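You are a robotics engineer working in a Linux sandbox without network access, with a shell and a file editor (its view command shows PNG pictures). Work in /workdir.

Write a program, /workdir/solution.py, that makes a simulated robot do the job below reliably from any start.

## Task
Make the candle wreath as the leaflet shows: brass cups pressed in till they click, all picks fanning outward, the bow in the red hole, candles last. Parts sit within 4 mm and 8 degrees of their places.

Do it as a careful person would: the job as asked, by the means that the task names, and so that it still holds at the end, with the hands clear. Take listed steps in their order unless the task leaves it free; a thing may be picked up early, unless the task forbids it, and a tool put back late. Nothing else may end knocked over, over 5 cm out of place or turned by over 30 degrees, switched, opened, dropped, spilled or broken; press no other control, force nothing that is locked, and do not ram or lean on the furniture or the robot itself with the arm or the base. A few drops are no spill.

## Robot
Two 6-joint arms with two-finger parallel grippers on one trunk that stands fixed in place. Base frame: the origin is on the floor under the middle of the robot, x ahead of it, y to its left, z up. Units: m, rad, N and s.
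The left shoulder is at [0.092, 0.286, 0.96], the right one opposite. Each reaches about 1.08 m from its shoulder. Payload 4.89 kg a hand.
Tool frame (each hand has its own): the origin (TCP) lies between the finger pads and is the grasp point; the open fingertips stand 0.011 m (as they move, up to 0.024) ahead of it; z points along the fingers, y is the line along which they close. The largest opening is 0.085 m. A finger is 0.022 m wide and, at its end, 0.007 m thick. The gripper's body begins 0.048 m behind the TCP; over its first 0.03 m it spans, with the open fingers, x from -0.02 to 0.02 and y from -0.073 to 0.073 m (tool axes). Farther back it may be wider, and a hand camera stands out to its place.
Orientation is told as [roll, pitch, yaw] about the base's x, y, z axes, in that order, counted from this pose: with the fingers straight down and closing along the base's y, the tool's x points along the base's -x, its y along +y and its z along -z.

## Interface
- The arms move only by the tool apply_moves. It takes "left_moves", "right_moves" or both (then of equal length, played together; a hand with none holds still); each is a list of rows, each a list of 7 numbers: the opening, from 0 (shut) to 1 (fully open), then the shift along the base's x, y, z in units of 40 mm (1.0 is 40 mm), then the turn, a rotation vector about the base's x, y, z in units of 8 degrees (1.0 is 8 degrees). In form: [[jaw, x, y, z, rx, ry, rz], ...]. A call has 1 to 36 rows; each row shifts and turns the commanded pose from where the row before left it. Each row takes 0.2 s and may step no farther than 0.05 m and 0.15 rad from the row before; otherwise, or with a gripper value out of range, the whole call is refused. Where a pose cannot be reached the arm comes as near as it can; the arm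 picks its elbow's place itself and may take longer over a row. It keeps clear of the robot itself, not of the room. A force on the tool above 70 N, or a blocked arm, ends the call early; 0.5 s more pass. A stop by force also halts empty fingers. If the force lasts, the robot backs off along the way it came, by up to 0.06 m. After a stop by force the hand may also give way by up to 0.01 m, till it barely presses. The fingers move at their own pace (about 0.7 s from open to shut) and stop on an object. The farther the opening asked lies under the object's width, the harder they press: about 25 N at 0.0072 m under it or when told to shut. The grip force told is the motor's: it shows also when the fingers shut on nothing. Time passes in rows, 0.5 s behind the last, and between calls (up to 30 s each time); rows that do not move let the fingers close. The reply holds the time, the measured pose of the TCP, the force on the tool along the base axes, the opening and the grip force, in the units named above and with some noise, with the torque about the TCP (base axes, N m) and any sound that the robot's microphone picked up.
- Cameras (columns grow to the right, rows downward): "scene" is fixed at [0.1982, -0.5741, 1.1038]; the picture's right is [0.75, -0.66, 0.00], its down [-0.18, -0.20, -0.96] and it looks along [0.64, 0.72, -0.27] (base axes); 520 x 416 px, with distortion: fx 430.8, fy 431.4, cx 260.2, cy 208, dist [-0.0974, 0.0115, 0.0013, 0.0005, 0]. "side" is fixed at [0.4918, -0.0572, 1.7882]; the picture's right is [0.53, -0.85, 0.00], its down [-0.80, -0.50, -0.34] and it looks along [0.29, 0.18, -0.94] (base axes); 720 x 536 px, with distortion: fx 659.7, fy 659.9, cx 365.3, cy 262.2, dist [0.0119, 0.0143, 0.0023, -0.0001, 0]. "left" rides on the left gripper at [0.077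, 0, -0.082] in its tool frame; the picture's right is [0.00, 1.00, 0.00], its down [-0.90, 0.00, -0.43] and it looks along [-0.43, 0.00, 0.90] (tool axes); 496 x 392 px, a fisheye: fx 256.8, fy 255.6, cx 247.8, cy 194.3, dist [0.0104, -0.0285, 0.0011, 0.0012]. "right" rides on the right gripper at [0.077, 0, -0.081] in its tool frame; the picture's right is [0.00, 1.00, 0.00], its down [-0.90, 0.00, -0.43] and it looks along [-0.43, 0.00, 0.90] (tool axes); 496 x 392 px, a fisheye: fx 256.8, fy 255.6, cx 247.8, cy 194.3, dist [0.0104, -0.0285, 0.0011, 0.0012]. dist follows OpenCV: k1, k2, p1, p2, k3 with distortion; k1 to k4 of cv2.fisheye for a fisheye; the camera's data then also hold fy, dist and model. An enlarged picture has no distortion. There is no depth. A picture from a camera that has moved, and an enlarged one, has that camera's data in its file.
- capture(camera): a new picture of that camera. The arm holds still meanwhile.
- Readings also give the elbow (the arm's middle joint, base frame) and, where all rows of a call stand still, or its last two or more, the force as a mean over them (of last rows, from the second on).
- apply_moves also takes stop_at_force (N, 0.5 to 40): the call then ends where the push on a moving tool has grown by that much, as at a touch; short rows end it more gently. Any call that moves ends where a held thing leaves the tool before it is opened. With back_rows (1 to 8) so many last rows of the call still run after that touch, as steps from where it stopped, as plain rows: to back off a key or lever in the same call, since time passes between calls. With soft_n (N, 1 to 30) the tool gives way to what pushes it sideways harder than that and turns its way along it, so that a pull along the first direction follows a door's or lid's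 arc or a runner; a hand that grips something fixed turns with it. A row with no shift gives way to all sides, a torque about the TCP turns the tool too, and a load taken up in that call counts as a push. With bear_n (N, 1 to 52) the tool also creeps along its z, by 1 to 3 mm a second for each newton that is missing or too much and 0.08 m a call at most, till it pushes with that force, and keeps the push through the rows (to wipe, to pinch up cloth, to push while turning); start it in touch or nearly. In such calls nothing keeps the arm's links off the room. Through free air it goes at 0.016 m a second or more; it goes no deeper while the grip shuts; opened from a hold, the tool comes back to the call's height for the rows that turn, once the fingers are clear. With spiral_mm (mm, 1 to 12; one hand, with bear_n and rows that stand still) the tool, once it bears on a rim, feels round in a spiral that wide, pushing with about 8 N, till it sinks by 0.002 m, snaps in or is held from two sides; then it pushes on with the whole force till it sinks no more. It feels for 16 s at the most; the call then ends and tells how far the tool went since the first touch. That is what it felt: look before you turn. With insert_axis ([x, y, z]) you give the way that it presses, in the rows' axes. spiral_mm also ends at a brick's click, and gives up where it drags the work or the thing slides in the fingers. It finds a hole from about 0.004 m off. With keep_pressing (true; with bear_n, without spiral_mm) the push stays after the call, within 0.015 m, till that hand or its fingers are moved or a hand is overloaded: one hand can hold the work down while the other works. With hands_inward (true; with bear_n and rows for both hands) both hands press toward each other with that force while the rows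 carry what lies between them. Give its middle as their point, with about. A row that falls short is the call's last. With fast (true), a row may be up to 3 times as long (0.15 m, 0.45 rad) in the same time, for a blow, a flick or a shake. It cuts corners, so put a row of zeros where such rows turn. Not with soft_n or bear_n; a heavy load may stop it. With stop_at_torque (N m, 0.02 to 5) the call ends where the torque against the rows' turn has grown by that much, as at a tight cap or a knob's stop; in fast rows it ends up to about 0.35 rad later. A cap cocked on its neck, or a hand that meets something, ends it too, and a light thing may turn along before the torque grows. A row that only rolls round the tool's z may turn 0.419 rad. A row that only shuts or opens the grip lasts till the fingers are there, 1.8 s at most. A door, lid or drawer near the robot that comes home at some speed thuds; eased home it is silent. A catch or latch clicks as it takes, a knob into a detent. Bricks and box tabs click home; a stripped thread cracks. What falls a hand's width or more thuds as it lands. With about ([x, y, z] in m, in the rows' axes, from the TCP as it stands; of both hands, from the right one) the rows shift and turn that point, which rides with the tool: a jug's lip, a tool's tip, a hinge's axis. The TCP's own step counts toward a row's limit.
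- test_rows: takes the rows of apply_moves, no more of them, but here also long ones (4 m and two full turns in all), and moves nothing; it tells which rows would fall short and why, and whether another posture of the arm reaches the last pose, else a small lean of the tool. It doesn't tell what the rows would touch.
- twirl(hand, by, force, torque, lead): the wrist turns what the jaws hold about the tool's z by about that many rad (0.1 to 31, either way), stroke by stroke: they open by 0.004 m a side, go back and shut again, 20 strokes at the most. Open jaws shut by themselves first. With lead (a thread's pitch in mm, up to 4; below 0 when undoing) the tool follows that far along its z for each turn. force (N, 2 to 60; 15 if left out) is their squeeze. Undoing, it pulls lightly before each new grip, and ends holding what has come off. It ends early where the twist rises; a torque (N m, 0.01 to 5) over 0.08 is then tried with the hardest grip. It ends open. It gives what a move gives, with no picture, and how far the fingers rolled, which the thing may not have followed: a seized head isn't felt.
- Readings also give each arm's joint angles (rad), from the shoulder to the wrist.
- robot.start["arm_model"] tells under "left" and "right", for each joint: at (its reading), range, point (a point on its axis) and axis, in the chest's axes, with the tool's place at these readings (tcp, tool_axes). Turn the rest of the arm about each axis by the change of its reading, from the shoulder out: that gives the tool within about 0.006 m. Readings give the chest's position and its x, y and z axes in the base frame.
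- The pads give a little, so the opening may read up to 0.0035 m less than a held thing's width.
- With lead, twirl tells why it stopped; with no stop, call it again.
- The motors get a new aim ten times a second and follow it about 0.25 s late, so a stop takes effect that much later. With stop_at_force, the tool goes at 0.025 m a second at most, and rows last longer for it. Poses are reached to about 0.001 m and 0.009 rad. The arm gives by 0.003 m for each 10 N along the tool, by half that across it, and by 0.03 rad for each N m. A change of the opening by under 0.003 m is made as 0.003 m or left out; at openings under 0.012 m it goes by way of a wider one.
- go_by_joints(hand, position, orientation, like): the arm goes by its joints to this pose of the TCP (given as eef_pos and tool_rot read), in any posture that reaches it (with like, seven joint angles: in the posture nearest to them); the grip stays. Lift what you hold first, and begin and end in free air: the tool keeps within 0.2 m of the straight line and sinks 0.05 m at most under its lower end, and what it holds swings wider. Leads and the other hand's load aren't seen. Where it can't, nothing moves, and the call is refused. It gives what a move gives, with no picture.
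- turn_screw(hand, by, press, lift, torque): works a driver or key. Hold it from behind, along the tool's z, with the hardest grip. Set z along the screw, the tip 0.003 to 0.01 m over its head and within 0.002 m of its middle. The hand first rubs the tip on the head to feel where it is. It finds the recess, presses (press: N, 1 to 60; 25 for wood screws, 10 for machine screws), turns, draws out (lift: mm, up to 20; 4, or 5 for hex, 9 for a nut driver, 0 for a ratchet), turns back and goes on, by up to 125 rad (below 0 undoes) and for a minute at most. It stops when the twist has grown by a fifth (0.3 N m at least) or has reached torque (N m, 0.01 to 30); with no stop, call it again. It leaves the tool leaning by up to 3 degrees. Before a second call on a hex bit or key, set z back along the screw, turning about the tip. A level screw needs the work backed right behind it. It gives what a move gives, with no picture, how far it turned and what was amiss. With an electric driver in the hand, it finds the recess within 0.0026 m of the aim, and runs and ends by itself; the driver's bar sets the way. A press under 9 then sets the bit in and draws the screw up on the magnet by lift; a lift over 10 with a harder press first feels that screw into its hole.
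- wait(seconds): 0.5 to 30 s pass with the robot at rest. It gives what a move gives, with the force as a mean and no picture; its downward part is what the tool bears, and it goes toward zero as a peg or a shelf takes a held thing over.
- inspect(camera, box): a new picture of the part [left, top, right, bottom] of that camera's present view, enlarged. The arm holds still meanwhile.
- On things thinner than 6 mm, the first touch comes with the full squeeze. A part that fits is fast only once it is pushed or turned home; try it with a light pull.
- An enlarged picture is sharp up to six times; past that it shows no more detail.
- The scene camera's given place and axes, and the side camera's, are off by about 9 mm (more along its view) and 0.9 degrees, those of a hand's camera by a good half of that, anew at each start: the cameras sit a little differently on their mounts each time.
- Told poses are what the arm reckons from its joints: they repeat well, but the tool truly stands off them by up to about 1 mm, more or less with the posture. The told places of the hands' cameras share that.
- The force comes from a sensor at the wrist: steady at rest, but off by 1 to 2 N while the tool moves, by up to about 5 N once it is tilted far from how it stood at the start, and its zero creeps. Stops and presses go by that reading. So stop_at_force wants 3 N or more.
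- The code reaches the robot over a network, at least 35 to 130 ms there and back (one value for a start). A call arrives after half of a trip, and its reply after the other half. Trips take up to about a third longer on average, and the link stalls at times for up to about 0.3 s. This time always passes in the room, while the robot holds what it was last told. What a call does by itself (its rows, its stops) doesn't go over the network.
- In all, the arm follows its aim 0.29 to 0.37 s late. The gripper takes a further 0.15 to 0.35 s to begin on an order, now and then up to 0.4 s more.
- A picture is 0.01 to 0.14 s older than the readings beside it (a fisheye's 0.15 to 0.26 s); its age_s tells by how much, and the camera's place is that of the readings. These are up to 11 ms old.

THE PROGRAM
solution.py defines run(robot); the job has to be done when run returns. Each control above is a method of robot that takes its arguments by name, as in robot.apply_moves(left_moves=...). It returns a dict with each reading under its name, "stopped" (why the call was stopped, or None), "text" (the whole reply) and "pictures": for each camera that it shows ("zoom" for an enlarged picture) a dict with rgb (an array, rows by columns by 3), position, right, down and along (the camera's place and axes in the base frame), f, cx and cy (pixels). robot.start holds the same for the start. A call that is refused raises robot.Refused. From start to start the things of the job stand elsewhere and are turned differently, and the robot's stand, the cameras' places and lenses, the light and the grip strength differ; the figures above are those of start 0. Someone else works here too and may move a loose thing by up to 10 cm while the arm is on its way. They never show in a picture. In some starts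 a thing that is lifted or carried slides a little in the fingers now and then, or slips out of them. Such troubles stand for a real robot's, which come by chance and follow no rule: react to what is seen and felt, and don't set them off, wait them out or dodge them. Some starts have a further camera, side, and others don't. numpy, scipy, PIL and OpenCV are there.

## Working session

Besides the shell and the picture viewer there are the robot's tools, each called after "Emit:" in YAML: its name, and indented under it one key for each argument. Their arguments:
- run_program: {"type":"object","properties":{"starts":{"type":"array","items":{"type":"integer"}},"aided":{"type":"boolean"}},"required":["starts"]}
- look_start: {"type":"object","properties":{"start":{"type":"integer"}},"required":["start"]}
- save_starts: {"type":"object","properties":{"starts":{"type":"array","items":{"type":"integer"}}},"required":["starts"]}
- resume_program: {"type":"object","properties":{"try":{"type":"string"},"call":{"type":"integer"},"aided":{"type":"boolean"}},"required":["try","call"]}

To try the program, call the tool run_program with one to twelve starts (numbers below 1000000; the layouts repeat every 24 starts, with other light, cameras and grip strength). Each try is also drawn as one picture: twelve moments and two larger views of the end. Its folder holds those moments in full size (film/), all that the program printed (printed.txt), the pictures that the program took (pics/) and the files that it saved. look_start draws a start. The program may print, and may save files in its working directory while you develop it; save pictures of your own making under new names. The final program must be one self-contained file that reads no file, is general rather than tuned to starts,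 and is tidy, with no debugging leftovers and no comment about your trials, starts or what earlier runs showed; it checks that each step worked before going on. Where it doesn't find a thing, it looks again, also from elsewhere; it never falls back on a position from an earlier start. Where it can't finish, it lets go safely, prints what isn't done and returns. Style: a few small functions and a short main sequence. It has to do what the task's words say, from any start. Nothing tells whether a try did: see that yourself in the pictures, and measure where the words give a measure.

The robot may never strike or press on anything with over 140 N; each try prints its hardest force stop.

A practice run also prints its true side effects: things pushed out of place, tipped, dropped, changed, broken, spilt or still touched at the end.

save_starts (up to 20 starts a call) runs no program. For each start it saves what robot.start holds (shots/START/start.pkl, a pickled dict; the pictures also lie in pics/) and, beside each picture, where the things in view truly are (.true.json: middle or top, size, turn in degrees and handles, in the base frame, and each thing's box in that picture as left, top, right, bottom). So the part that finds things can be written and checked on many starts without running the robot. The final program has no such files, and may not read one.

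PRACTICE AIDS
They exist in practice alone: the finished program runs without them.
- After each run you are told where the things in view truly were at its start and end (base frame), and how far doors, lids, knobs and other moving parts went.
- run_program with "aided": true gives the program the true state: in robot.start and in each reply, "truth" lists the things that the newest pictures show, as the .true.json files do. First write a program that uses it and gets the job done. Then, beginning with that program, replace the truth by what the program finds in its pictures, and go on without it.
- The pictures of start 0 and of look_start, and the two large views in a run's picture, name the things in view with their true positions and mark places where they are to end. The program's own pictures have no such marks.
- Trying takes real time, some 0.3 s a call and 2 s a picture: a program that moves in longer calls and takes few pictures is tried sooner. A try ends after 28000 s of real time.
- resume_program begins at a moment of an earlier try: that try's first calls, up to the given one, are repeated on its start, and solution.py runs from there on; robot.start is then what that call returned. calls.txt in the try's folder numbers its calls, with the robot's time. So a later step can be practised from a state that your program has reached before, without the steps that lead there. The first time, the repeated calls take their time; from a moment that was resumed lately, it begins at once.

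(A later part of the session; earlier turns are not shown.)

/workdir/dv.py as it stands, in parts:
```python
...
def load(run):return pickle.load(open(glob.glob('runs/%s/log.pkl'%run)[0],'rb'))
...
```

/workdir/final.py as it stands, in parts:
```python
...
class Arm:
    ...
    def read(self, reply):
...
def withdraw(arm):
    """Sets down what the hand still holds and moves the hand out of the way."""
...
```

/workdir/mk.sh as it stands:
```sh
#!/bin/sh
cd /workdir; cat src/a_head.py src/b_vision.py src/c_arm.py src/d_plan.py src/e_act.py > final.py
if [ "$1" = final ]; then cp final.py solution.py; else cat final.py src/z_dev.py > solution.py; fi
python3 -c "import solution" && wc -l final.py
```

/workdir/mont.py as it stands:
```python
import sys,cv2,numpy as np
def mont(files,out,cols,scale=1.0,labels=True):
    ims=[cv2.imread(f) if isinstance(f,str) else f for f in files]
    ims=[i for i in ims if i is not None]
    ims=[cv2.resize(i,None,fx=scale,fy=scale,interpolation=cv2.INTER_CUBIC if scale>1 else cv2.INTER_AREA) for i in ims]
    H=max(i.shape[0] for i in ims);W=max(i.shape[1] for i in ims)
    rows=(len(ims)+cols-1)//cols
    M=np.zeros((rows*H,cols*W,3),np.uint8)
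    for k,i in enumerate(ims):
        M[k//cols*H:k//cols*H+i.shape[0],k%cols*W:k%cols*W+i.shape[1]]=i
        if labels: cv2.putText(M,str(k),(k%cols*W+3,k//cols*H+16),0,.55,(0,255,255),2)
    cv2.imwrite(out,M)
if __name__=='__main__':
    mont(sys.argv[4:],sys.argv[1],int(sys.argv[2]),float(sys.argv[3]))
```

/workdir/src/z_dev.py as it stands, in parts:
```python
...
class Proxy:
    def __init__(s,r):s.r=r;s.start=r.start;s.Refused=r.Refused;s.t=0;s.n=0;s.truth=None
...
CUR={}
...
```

```bash
cd /workdir && cat src/e_act.py src/z_dev.py; cat dv.py sh.py
```

```text
# ---------------------------------------------------------------- looking round

def calibrate(arm):
    """Finds the ring with this arm's camera, and by it the camera's mounting and the wood's colour."""
    for x, y, z in ((0.66, 0.05, 1.08), (0.6, 0.15, 1.15), (0.68, -0.05, 1.02), (0.55, 0, 1.05)):
        arm.travel([x, y * arm.side, z, 0, 0, 0], opening=FULL_OPEN)
        ring = spot_ring(arm.picture())
        if ring is None:
            continue
        bearing = arm.stretch(ring[:3], tool_axes(0))[1]
        pics = [arm.picture(ring[:3], 33 / distance) for yaw, tilt, distance
                in ((0, 32, 0.25), (-70, 12, 0.27), (0, 0, 0.27), (70, 12, 0.27))
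                if arm.face(ring[:3], bearing + yaw * arm.side, tilt, distance)]
        fit = fit_ring(pics, ring)
        if fit:
            arm.ring, arm.mount = fit
            pics = [remount(pic, arm.mount) for pic in pics]
            arm.ring[3] += 22.5 * red_hole(pics, arm.ring)
            board = arm.ring[:3] - RING_HEIGHT * UP + square(0.028, 15)
            arm.wood = np.median([sample(pic, pic["rgb"], board[None]) for pic in pics], (0, 1, 2))
            return
    raise Trouble("the ring is not in sight")


def rack_views(arm, attempt):
    """Pictures of the racks on this arm's side of the ring, from elsewhere at each attempt."""
    pics = []
    for x, y, tilt in ((0, 0.2, 0), (0, 0.34, 0), (0.1, 0.3, 10), (-0.06, 0.27, -15)):
        point = arm.ring[:3] + [x, y * arm.side, 0]
        if arm.face(point, (0, 35, -35)[attempt] * arm.side, tilt, 0.3):
            pics.append(arm.picture())
    arm.park()
    return pics


def survey(arms, wanted):
    """Finds the wanted parts in the racks."""
    for attempt in range(3):
        for arm in arms:
            arm.park()
        pics = [pic for arm in arms for pic in rack_views(arm, attempt)]
        found = find_parts(pics, arms[0].ring, wanted)
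        if len(found) == len(wanted):
            return found
    missing = {kind for kind in wanted
               if sum(part.kind == kind for part in found) < wanted.count(kind)}
    raise Trouble("not found standing in a rack: " + ", ".join(sorted(missing)))


def close_up(arm, part):
    return arm.picture(part.at + part.axes @ mm([15 if part.shape.spray else 0, 0,
                                                 part.shape.grip]))


def measure(arm, part):
    """The part as it truly stands, seen from where the hand is or else from other sides; or None."""
    start, pic = arm.goal, close_up(arm, part)
    seen = None if part.kind == "bow" else locate(pic, part)
    bearing = arm.stretch(part.at, tool_axes(0))[1]
    beside = sorted(wrap(part.yaw + np.array([90, -90, 0, 45, -45]) - bearing), key=abs)
    if part.kind == "bow":
        beside = [yaw for yaw in beside if abs(wrap(yaw + bearing - part.yaw)) < 100]
    for yaw in beside[:3]:
        if seen is None and abs(yaw) < 120 and arm.face(part.at + 0.02 * UP, bearing + yaw, 15, 0.25):
            seen = locate(close_up(arm, part), part)
    if arm.goal is not start:
        arm.travel(start)
    if seen and seen.shape.spray:
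        seen.yaw = spray_yaw(pic, seen)
    return seen if seen and seen.yaw is not None else None


# ---------------------------------------------------------------- moving a part

def raised(pose, height):
    return np.r_[pose[:3] + height * UP, pose[3:]]


def over(arm, pose):
    """The pose at the height at which the empty hand travels."""
    return raised(pose, arm.ring[2] + TRAVEL - pose[2])


def lower(arm, distance, force=7):
    """Goes down until the push has grown by the force."""
    arm.go(arm.aim[:3] - distance * UP, step=0.004, rest=0, stop_at_force=force)


def holds(arm, part):
    return abs(arm.width - mm(part.shape.width)) < 0.004


def let_go(arm, part):
    arm.go(opening=opening_for(part))
    arm.travel(raised(arm.place, 0.04), over(arm, arm.goal), step=0.02)


def take(arm, part, pose):
    """Grips the part; returns its foot and its axes in the tool's frame, or None."""
    arm.travel(over(arm, pose), raised(pose, 0.05), opening=opening_for(part))
    blocked = arm.go(pose, step=0.01, stop_at_force=10)["stopped"]
    if not blocked:
        arm.go(opening=0)
    if blocked or not holds(arm, part):
        return None
    foot = (part.at - arm.place) @ arm.axes * [1, 0, 1]
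    axis = unit(part.axes[:, 2] @ arm.axes * [1, 0, 1])
    across = unit(np.cross(axis, part.axes[:, 0] @ arm.axes))
    return foot, np.stack([np.cross(across, axis), across, axis], axis=1)


def put_pose(grasp, goal, plan):
    """The tool's pose that sets the held part upright at its goal."""
    foot, axes = grasp
    heading = tool_axes(plan.put_yaw, plan.tilt) @ axes[:, 0]
    tool = turn(goal.yaw if goal.shape.spray else np.degrees(np.arctan2(*heading[1::-1]))) @ axes.T
    yaw, pitch, roll = Rotation.from_matrix(tool * [-1, 1, -1]).as_euler("ZYX", degrees=True)
    return np.r_[goal.at - tool @ foot, plan.put_yaw + wrap(yaw - plan.put_yaw), -pitch, roll]


def carry(arm, part, pose):
    """Draws the part out of its hole and brings it over its goal; True if it is still held."""
    lift, start = 0.105 if part.kind in ("bow", "candle") else 0.075, arm.goal
    legs = [([raised(start, 0.02), raised(start, lift + 0.006)], 0.02),
            ([raised(pose, lift), raised(pose, mm(part.shape.peg) + 0.03)], 0.04)]
    for poses, step in legs:
        stopped = arm.go(*poses, step=step)["stopped"]
        if not holds(arm, part):
            return False
        if stopped:
            raise Trouble(f"the {part.kind} caught on something: {stopped}")
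    return True


def look_in_hand(arm, part, grasp):
    """Where the tip of the held part's peg is, and its axis."""
    foot, axis = arm.place + arm.axes @ grasp[0], arm.axes @ grasp[1][:, 2]
    pic = arm.picture(arm.place + 0.05 * arm.axes[:, 2] + 0.02 * arm.axes[:, 0], 120)
    foot, axis = shift_in_hand(pic, part.shape, foot, axis, arm.axes[:, 1])
    return foot - mm(part.shape.peg if part.kind != "candle" else 0) * axis, axis


def seat_pick(arm, part, home, axis):
    """With the tip in its hole, swings a slanting pick upright and seats it; True if seated."""
    arm_length = mm(part.shape.pivot + part.shape.peg - 3)
    rise = arm_length * (1 - axis[2])
    if axis[2] < np.cos(np.radians(5)) and arm.place[2] < home + mm(part.shape.peg - 2):
        arm.go(arm.place - arm_length * axis * [1, 1, 0] + 0.6 * rise * UP, step=0.003, rest=0)
        lower(arm, 0.02)
    return arm.place[2] < home + rise + 0.004


def seat_round(arm, part, home):
    """Feels a cup or a candle into its hole, a cup until it clicks; True if seated."""
    clicks = arm.clicks
    if arm.place[2] > home + (0.008 if part.kind == "cup" else 0.004):
        arm.go(rest=2, bear_n=12, spiral_mm=4, insert_axis=[0, 0, -1])
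    if part.kind == "candle":
        return arm.place[2] < home + 0.005
    for force in (22, 35):
        if arm.clicks == clicks and arm.place[2] < home + 0.009:
            lower(arm, 0.02, force)
    return arm.clicks > clicks


def insert(arm, part, grasp, goal):
    """Lowers the held part tip first into its hole, trying round it if it misses."""
    peg = mm(part.shape.peg)
    bottom = goal.at - (peg if part.kind != "candle" else 0) * UP
    for nudge in ((0, 0), (3, 0), (-3, 0), (0, 3), (0, -3), (6, 0), (-6, 0)):
        tip, axis = look_in_hand(arm, part, grasp)
        home = arm.place + bottom - tip + turn(arm.pose[3]) @ mm([*nudge, 0])
        arm.go(raised(home, peg + 0.02), raised(home, peg + 0.008), step=0.02)
        if holds(arm, part):
            lower(arm, peg + 0.014)
        if not holds(arm, part):
            return False
        if (seat_pick(arm, part, home[2], axis) if part.shape.spray
                else seat_round(arm, part, home[2])):
            return True
        arm.go(raised(arm.place, 0.015), step=0.01)
    raise Trouble(f"the {part.kind} does not go into its hole")


def transfer(arm, part, goal, plan):
    """Moves the part to its goal and lets go; False if the grip failed or the part slipped out."""
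    grasp = take(arm, part, grip_pose(part, plan.take_yaw, plan.tilt))
    done = (grasp is not None and carry(arm, part, put_pose(grasp, goal, plan))
            and insert(arm, part, grasp, goal))
    let_go(arm, part)
    return done


def sits_right(part, ring, hole):
    off_yaw = abs(wrap(part.yaw - ring[3] - 22.5 * hole)) if part.shape.spray else 0
    return np.linalg.norm((part.at - holes(ring)[hole])[:2]) < 0.004 and off_yaw < 7


def update(part, seen):
    """Takes over what a look showed; False if it showed nothing."""
    if seen:
        part.at, part.yaw, part.in_ring = seen.at, seen.yaw, seen.in_ring
    return bool(seen)


def do_step(arms, parts, steps):
    """Fits the first step's part, looking for it anew if it is gone and refitting it if askew."""
    kind, (hole, *_) = steps[0]
    part = choose(arms, parts, *steps[0])
    for _ in range(6):
        plan = plan_move(arms, part, goal_in(arms[0].ring, kind, hole), parts)
        if plan.cost >= 100:
            raise Trouble(f"there is no free way to grip the {kind}")
        arm, goal = plan.arm, goal_in(plan.arm.ring, kind, hole)
        arms[arm is arms[0]].park()
        part.at[2] = goal.at[2] if part.in_ring else arm.ring[2] + mm(part.shape.seat)
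        arm.travel(over(arm, grip_pose(part, plan.take_yaw, plan.tilt)), opening=opening_for(part))
        old_yaw = part.yaw
        if not update(part, measure(arm, part)):
            fitted = [other for other in parts if other.in_ring and other is not part]
            parts[:] = fitted + survey(arms, [kind for kind, _ in steps])
            part = choose(arms, parts, *steps[0])
            continue
        plan.take_yaw += wrap(part.yaw - old_yaw)
        if transfer(arm, part, goal, plan):
            update(part, goal)
            if update(part, measure(arm, part)) and sits_right(part, arm.ring, hole):
                return
    raise Trouble(f"the {kind} cannot be fitted")


def withdraw(arm):
    """Sets down what the hand still holds and moves the hand out of the way."""
    if arm.opening == 0:
        if arm.width > 0.005:
            lower(arm, 0.13, force=5)
        arm.go(opening=min(FULL_OPEN, arm.width + 0.015))
    if arm.ring is not None and arm.place[2] < arm.ring[2] + TRAVEL:
        arm.go(over(arm, arm.pose), step=0.02)
    arm.park()


def run(robot):
    arms = [Arm(robot, "left"), Arm(robot, "right")]
    steps = [(kind, numbers[i:]) for kind, numbers in LEAFLET for i in range(len(numbers))]
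    try:
        for arm, other in itertools.permutations(arms):
            other.park()
            calibrate(arm)
        parts = survey(arms, [kind for kind, _ in steps])
        while steps:
            do_step(arms, parts, steps)
            steps.pop(0)
        print("The wreath is finished.")
    except (Trouble, robot.Refused) as trouble:
        print(f"Stopped: {trouble}. Not done:",
              ", ".join(f"{kind} in hole {numbers[0]}" for kind, numbers in steps))
    for arm in arms:
        withdraw(arm)


# ======== development logging
import pickle, sys, time, traceback
LOG=[];TXT=[]
def _stack():
    f=sys._getframe(2);out=[]
    while f and len(out)<6:
        if f.f_code.co_name not in('go','travel','picture','<listcomp>','w','close_up','lower'):out.append(f.f_code.co_name)
        f=f.f_back
    return out
class Proxy:
    def __init__(s,r):s.r=r;s.start=r.start;s.Refused=r.Refused;s.t=0;s.n=0;s.truth=None
    def __getattr__(s,name):
        def call(**kw):
            r=getattr(s.r,name)(**kw);s.n+=1;s.truth=r.get('truth') or s.truth
            if name=='apply_moves':
                h='left' if 'left_moves' in kw else 'right';s.t=r['t']
                x=[l for l in r['text'].split('\n') if not l.startswith(('left_','right_','chest','t:','stopped in')) and 'joints allow' not in l]
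                TXT.append('  %d %s %.0f %s %s %s F%s w%.4f %s %s %s'%(s.n,h[0],r['t'],_stack()[0],r[h+'_eef_pos'],np.degrees(r[h+'_tool_rot']).round(1),r[h+'_contact_force'],r[h+'_gripper_width'],{k:v for k,v in kw.items() if 'moves' not in k} or '',(r['stopped'] or '')[:100],' '.join(x)[:200]))
                if 'thud' in r['text'] or 'left the' in (r['stopped'] or ''):print(TXT[-1])
            return r
        return call
_pic=Arm.picture
def _picture(self,*a,**k):
    p=_pic(self,*a,**k)
    LOG.append(dict({k:v for k,v in p.items() if k not in SHADES and k not in('clear','edges')},arm=self.name,p=self.place,R=self.axes,tag=(lambda:_stack())()[1:],ringpose=self.ring,woodcol=self.wood,truth=self.robot.truth,t=self.robot.t,n=self.robot.n,cur=dict(CUR),w=self.width))
    TXT.append('  %d PIC %d %s'%(self.robot.n,len(LOG)-1,LOG[-1]['tag'][:2]))
    return p
Arm.picture=_picture
CUR={}
def _short(v):
    if isinstance(v,Part):return '%s(%s y%s s%.2f)'%(v.kind,v.at.round(4).tolist(),None if v.yaw is None else round(wrap(v.yaw),1),v.score)
    if isinstance(v,Plan):return 'plan(%s c%.1f t%d %d>%d)'%(v.arm.name,v.cost,v.tilt,v.take_yaw,v.put_yaw)
    if isinstance(v,np.ndarray):return str(v.round(4).tolist())
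    if isinstance(v,(tuple,list)):return '['+' '.join(_short(x) for x in v)+']'
    return str(v)
def _wrap(name):
    f=globals()[name]
    def w(*a,**k):
        t=time.process_time();r=f(*a,**k);TXT.append('%s -> %s (%.1fs)'%(name,_short(r),time.process_time()-t));CUR[name]=_plain(r);return r
    globals()[name]=w
def _plain(v):
    if isinstance(v,Part):return dict(vars(v))
    if isinstance(v,Plan):return dict(vars(v),arm=v.arm.name)
    if isinstance(v,(tuple,list)):return [_plain(x) for x in v]
    return v
for _n in('fit_ring','find_parts','choose','measure','take','put_pose','insert','sits_right','look_in_hand','seat_pick','seat_round','carry'):
    if _n in globals():_wrap(_n)
_tr=transfer
def transfer(arm,part,goal,plan):
    TXT.append('TRANSFER '+_short([part,goal,plan]));CUR['plan']=_plain(plan);CUR['part']=_plain(part);CUR['goal']=_plain(goal);return _tr(arm,part,goal,plan)
_sh=shift_in_hand
def shift_in_hand(pic,shape,foot,axis,pad):
    f,a=_sh(pic,shape,foot,axis,pad)
    if f is not foot:
        TXT.append('SHIFT %s foot %s slant %.1f'%(CUR['part']['kind'],((f-foot)*1e3).round(1),np.degrees(np.arccos(min(1,a@axis)))));print(len(LOG)-1,TXT[-1])
    return f,a
_run=run
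def run(robot):
    try:_run(Proxy(robot))
    except Exception:traceback.print_exc(file=sys.stdout)
    finally:
        pickle.dump(LOG,open('log.pkl','wb'));open('log.txt','w').write('\n'.join(TXT)+'\n')
exec(open('final.py').read())
import pickle,glob,sys,time
from mont import mont
np.set_printoptions(precision=1,suppress=True,linewidth=200)
def load(run):return pickle.load(open(glob.glob('runs/%s/log.pkl'%run)[0],'rb'))
def prep(l,blur=1.3):
    p=remount(l,l['m']) if 'm' in l else dict(l)
    p['edges']=edge_layer(p['rgb'],blur)
    if p.get('woodcol') is not None:p.update(colour_layers(p['rgb'],p['woodcol']));p['clear']=1-p['hand']
    return p
def overlay(p,pts,k=2,half=130,c=None):
    P=project(p,pts).reshape(-1,2);c=P.mean(0) if c is None else c
    im=cv2.warpAffine((255*(p['rgb'][...,::-1]/255)**.7).astype('u1'),np.float32([[k,0,k*(half-c[0])],[0,k,k*(half-c[1])]]),(int(2*half*k),)*2,flags=cv2.INTER_CUBIC)
    for u in (P-c+half)*k:cv2.circle(im,tuple(int(x*4) for x in u),5,(255,0,255),-1,cv2.LINE_AA,2)
    return im
import sys,pickle,glob
from mont import mont
d=glob.glob('runs/%s'%sys.argv[1])[0]
L=pickle.load(open(d+'/log.pkl','rb'))
I=[l['rgb'][...,::-1].copy() for l in L]
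I=eval('I[%s]'%sys.argv[2]) if ':' in sys.argv[2] else [I[int(i)] for i in sys.argv[2].split(',')]
out=sys.argv[3] if len(sys.argv)>3 else 'a'
mont(I,'v/%s.png'%out,min(4,len(I)) if len(I)<=8 else 6,(.8 if len(I)>2 else 1.3) if len(I)<=8 else .6)
```

```bash
cd /workdir && ls runs runs/014_start12 && grep -n "TRANSFER" runs/014_start12/log.txt | tail -2 && tail -75 runs/014_start12/log.txt | cut -c1-260
```

```text
runs:
003_start1
004_start0
005_start3
006_start3
007_start0
007_start10
007_start2
007_start5
008_start5
009_start5
010_start5
011_start2
011_start7
012_start1
013_start11
013_start12
013_start4
013_start6
013_start8
013_start9
014_start1
014_start12

runs/014_start12:
calls.txt
film
film.png
log.pkl
log.txt
pics
printed.txt
solution.py
212:TRANSFER [bud([0.6697, -0.1728, 0.7583] y-89.5 s0.39) bud([0.8371, -0.0625, 0.7643] y-63.2 s0.00) plan(right c1.4 t20 -69>-43)]
236:TRANSFER [bud([0.67, -0.2924, 0.7583] y-89.5 s0.51) bud([0.8672, 0.0926, 0.7643] y45.3 s0.00) plan(right c4.0 t25 -99>34)]
  143 r 258 insert [0.834, -0.0598, 0.8303] [ -0.1 -22.4 -43.4] F[-0.1, 0.7, -1.0] w0.0140   
  144 r 260 insert [0.8335, -0.0592, 0.8081] [ -0.3 -22.3 -43.3] F[-0.6, 0.8, -0.1] w0.0140 {'stop_at_force': 7} stopped in row 8 (right hand): the force on the tool changed by as much as was asked; the commanded  
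seat_pick -> True (0.0s)
insert -> True (0.1s)
  145 r 262 let_go [0.8343, -0.0591, 0.8079] [ -0.3 -22.3 -43.3] F[-0.1, 0.8, -0.9] w0.0267   
  146 r 264 let_go [0.8348, -0.0597, 0.9093] [  0.2 -22.5 -43. ] F[0.1, 1.0, -1.8] w0.0267   
  147 PIC 40 ['measure', 'do_step']
measure -> bud([0.8381, -0.0625, 0.7643] y-65.0 s0.73) (0.1s)
sits_right -> True (0.0s)
choose -> bud([0.6696, -0.2949, 0.7598] y-90.0 s0.51) (0.5s)
  148 r 267 do_step [0.6705, -0.2914, 0.9095] [  0.2 -24.8 -99.8] F[1.6, 0.3, -0.7] w0.0267   
  149 PIC 41 ['measure', 'do_step']
measure -> bud([0.67, -0.2924, 0.7583] y-89.5 s0.82) (0.1s)
TRANSFER [bud([0.67, -0.2924, 0.7583] y-89.5 s0.51) bud([0.8672, 0.0926, 0.7643] y45.3 s0.00) plan(right c4.0 t25 -99>34)]
  150 r 269 take [0.6712, -0.2885, 0.8525] [  0.1 -24.8 -99.8] F[1.3, 0.0, -0.7] w0.0267   
  151 r 272 take [0.6711, -0.2887, 0.8025] [  0.1 -24.8 -99.8] F[0.9, -0.1, -0.6] w0.0267 {'stop_at_force': 10}  
  152 r 273 take [0.6711, -0.2887, 0.8025] [  0.1 -24.8 -99.3] F[1.2, 0.0, -0.4] w0.0140   
take -> [[0.0151, -0.0, 0.0417] [[-0.876, 0.1507, -0.4582], [0.1695, 0.9855, 0.0], [0.4516, -0.0777, -0.8888]]] (0.0s)
put_pose -> [0.8625, 0.0893, 0.8083, 35.5164, 27.2729, 0.0] (0.0s)
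  153 r 276 carry [0.6709, -0.2887, 0.8834] [ -0.3 -25.1 -99.1] F[0.9, 0.0, -1.6] w0.0140   
  154 r 281 carry [0.8627, 0.0893, 0.8526] [  0.1 -27.2  35.3] F[-1.7, 0.6, -0.4] w0.0140   
carry -> True (0.0s)
  155 PIC 42 ['look_in_hand', 'insert']
SHIFT bud foot [-11.3  -8.9   0.1] slant 27.6
look_in_hand -> [[0.8506, 0.08, 0.7963] [0.3801, 0.2677, 0.8853]] (0.1s)
  156 r 282 insert [0.8795, 0.1022, 0.8288] [  0.  -27.6  35.8] F[-1.4, 0.3, -0.2] w0.0140   
  157 r 284 insert [0.8799, 0.1024, 0.8203] [ -0.1 -27.8  35.9] F[-1.5, 0.7, -0.8] w0.0140 {'stop_at_force': 7} stopped in row 6 (right hand): the force on the tool changed by as much as was asked; the commanded  
seat_pick -> False (0.0s)
  158 r 285 insert [0.879, 0.102, 0.836] [  0.3 -26.9  35.2] F[-1.5, 0.7, -1.3] w0.0140   
  159 PIC 43 ['look_in_hand', 'insert']
SHIFT bud foot [-13.  -10.1   1.7] slant 32.0
look_in_hand -> [[0.8642, 0.091, 0.7819] [0.439, 0.3063, 0.8447]] (0.1s)
  160 r 287 insert [0.884, 0.1049, 0.8268] [  0.1 -27.3  35.3] F[-1.3, 0.9, -0.1] w0.0140   
  161 r 289 insert [0.8847, 0.1055, 0.8193] [  0.1 -27.3  35.3] F[-1.2, 0.8, -0.2] w0.0140 {'stop_at_force': 7} stopped in row 6 (right hand): the force on the tool changed by as much as was asked; the commanded  
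seat_pick -> False (0.0s)
  162 r 290 insert [0.8844, 0.1053, 0.8349] [ -0.1 -26.9  35.4] F[-1.5, 0.7, -0.6] w0.0140   
  163 PIC 44 ['look_in_hand', 'insert']
SHIFT bud foot [-14.1 -10.8   2.8] slant 35.1
look_in_hand -> [[0.8681, 0.0928, 0.7823] [0.4728, 0.3373, 0.8141]] (0.1s)
  164 r 292 insert [0.8811, 0.1032, 0.8246] [ -0.1 -26.9  35.4] F[-1.3, 0.5, -0.3] w0.0140   
  165 r 293 insert [0.881, 0.1031, 0.819] [ -0.3 -27.4  35.5] F[-1.1, 0.7, 0.5] w0.0140 {'stop_at_force': 7} stopped in row 4 (right hand): the force on the tool changed by as much as was asked; the commanded  
seat_pick -> False (0.0s)
  166 r 294 insert [0.8812, 0.1031, 0.8337] [  0.1 -27.2  35.6] F[-1.1, 0.6, -1.0] w0.0140   
  167 PIC 45 ['look_in_hand', 'insert']
SHIFT bud foot [-14.  -10.9   2.6] slant 35.0
look_in_hand -> [[0.8652, 0.0909, 0.7809] [0.4681, 0.3337, 0.8183]] (0.1s)
  168 r 296 insert [0.8812, 0.1073, 0.8251] [  0.1 -27.2  35.6] F[-1.3, 0.6, -0.4] w0.0140   
  169 r 297 insert [0.8814, 0.1072, 0.8189] [  0.1 -27.3  35.6] F[-1.0, 0.6, 1.2] w0.0140 {'stop_at_force': 7} stopped in row 5 (right hand): the force on the tool changed by as much as was asked; the commanded  
seat_pick -> False (0.0s)
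  170 r 299 insert [0.8813, 0.1071, 0.8337] [  0.1 -27.2  35.6] F[-1.2, 1.0, -0.9] w0.0140   
  171 PIC 46 ['look_in_hand', 'insert']
SHIFT bud foot [-13.9 -10.8   2.6] slant 34.7
look_in_hand -> [[0.8655, 0.095, 0.7808] [0.4641, 0.3309, 0.8216]] (0.1s)
  172 r 300 insert [0.8843, 0.1022, 0.8252] [  0.1 -27.2  35.6] F[-1.2, 0.5, -0.6] w0.0140   
  173 r 302 insert [0.8843, 0.1022, 0.8187] [  0.  -27.5  35.7] F[-1.3, 0.6, 0.8] w0.0140 {'stop_at_force': 7} stopped in row 5 (right hand): the force on the tool changed by as much as was asked; the commanded  
seat_pick -> False (0.0s)
  174 r 303 insert [0.8844, 0.1023, 0.8337] [  0.2 -27.1  35.1] F[-1.1, 0.7, -1.3] w0.0140   
  175 PIC 47 ['look_in_hand', 'insert']
SHIFT bud foot [-14.  -10.8   2.6] slant 34.7
look_in_hand -> [[0.8683, 0.0903, 0.7808] [0.4693, 0.3278, 0.8199]] (0.1s)
  176 r 304 insert [0.8883, 0.1081, 0.825] [  0.  -27.4  35.1] F[-1.3, 0.4, -0.6] w0.0140   
  177 r 306 insert [0.888, 0.1084, 0.8192] [  0.  -27.5  35.2] F[-1.1, 0.6, 1.2] w0.0140 {'stop_at_force': 7} stopped in row 5 (right hand): the force on the tool changed by as much as was asked; the commanded  
seat_pick -> False (0.0s)
  178 r 307 insert [0.888, 0.1084, 0.8333] [ -0.4 -26.8  35.8] F[-1.5, 0.7, -0.9] w0.0140   
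  179 PIC 48 ['look_in_hand', 'insert']
SHIFT bud foot [-13.9 -10.7   2.6] slant 34.6
look_in_hand -> [[0.8722, 0.0958, 0.7805] [0.4639, 0.3387, 0.8186]] (0.1s)
  180 r 309 insert [0.8782, 0.1018, 0.8251] [  0.2 -27.   35.6] F[-1.4, 0.6, -0.4] w0.0140   
  181 r 310 insert [0.8782, 0.1015, 0.8196] [  0.2 -27.1  35.6] F[-1.7, 0.5, 0.7] w0.0140 {'stop_at_force': 7} stopped in row 4 (right hand): the force on the tool changed by as much as was asked; the commanded  
seat_pick -> False (0.0s)
  182 r 311 insert [0.8783, 0.1013, 0.8345] [  0.  -27.4  35.7] F[-1.2, 1.1, -1.1] w0.0140   
  183 r 313 withdraw [0.8783, 0.1014, 0.8189] [  0.  -27.5  35.7] F[-1.4, 0.6, 0.3] w0.0140 {'stop_at_force': 5} stopped in row 7 (right hand): the force on the tool changed by as much as was asked; the commanded  
  184 r 315 withdraw [0.8783, 0.1014, 0.8189] [  0.  -27.5  35.7] F[-1.3, 0.6, -0.1] w0.0295   
  185 r 317 withdraw [0.8784, 0.1013, 0.9093] [  0.  -27.5  35.7] F[-1.3, 1.1, -1.2] w0.0295   
  186 r 321 park [0.4998, -0.4793, 1.0296] [-0.2  0.1  0.1] F[0.4, 0.5, -0.3] w0.0295   
```

View /workdir/start0/pics/000_side.png

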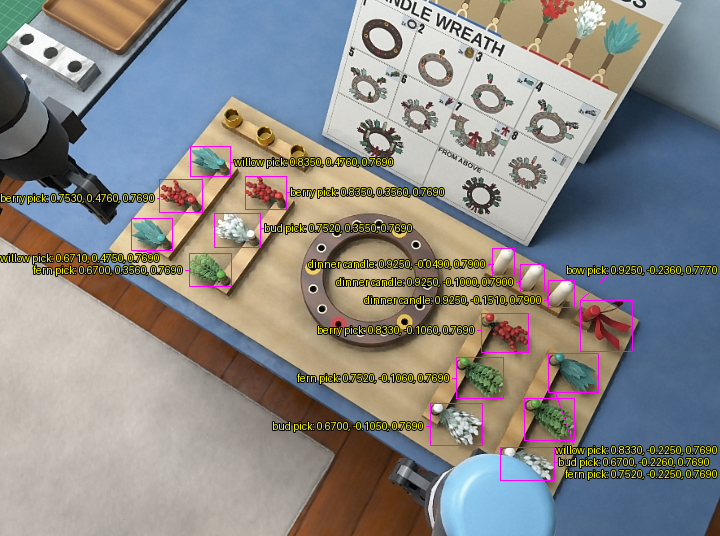

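```bash
cd /workdir && python3 - <<'EOF'
s=open('src/z_dev.py').read()
s=s.replace("""    def __init__(s,r):s.r=r;s.start=r.start;s.Refused=r.Refused;s.t=0;s.n=0;s.truth=None
""","""    def __init__(s,r):
        s.r=r;s.start=r.start;s.Refused=r.Refused;s.t=0;s.n=0;s.truth=None;s.old=[]
        if RESUME:
            s.old=pickle.load(open('/workdir/runs/%s/replies.pkl'%RESUME[0],'rb'))[:RESUME[1]+1];s.start=s.old[0][1]
        REPLIES.append(('start',s.start))
""")
s=s.replace("""            r=getattr(s.r,name)(**kw);s.n+=1;""","""            if s.n+1<len(s.old):
                assert s.old[s.n+1][0]==name,(s.n+1,name,s.old[s.n+1][0]);r=s.old[s.n+1][1]
            else:r=getattr(s.r,name)(**kw)
            REPLIES.append((name,dict(r,pictures={k:v for k,v in r['pictures'].items() if name in('capture','inspect')})))
            s.n+=1;""")
s=s.replace("LOG=[];TXT=[]","LOG=[];TXT=[];REPLIES=[];RESUME=None")
s=s.replace("""open('log.txt','w').write('\\n'.join(TXT)+'\\n')""","""open('log.txt','w').write('\\n'.join(TXT)+'\\n');pickle.dump(REPLIES,open('replies.pkl','wb'))""")
open('src/z_dev.py','w').write(s)
open('src/z_skip.py','w').write('''
_ds=do_step
def do_step(arms,parts,steps):
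    try:_ds(arms,parts,steps)
    except Trouble as t:
        print('SKIP',arms[0].robot.n,steps[0],t);TXT.append('SKIP %s'%t)
        for a in arms:withdraw(a)
        c=CUR['choose'];parts[:]=[p for p in parts if p.in_ring or p.kind!=c['kind'] or np.linalg.norm(p.at-c['at'])>0.02]
''')
open('mk.sh','w').write('''#!/bin/sh
cd /workdir; cat src/[a-f]_*.py > final.py
if [ "$1" = final ]; then cp final.py solution.py; else cat final.py src/z_dev.py $@ > solution.py; fi
python3 -c "import solution" && wc -l final.py
''')
EOF
./mk.sh src/z_skip.py; df -h /workdir | tail -1; du -sh runs; nproc; head -5 runs/014_start1/calls.txt | cut -c1-200; sed -n '160,162p' runs/014_start1/calls.txt | cut -c1-200
```

```text
913 final.py
/dev/vda        252G  3.5G   78G   5% /
1.5G	runs
2
1 2.6 s apply_moves
2 4.9 s apply_moves
3 5.1 s capture
4 7.3 s apply_moves
5 7.5 s inspect
160 314.0 s apply_moves
161 315.5 s apply_moves
162 318.7 s apply_moves
```

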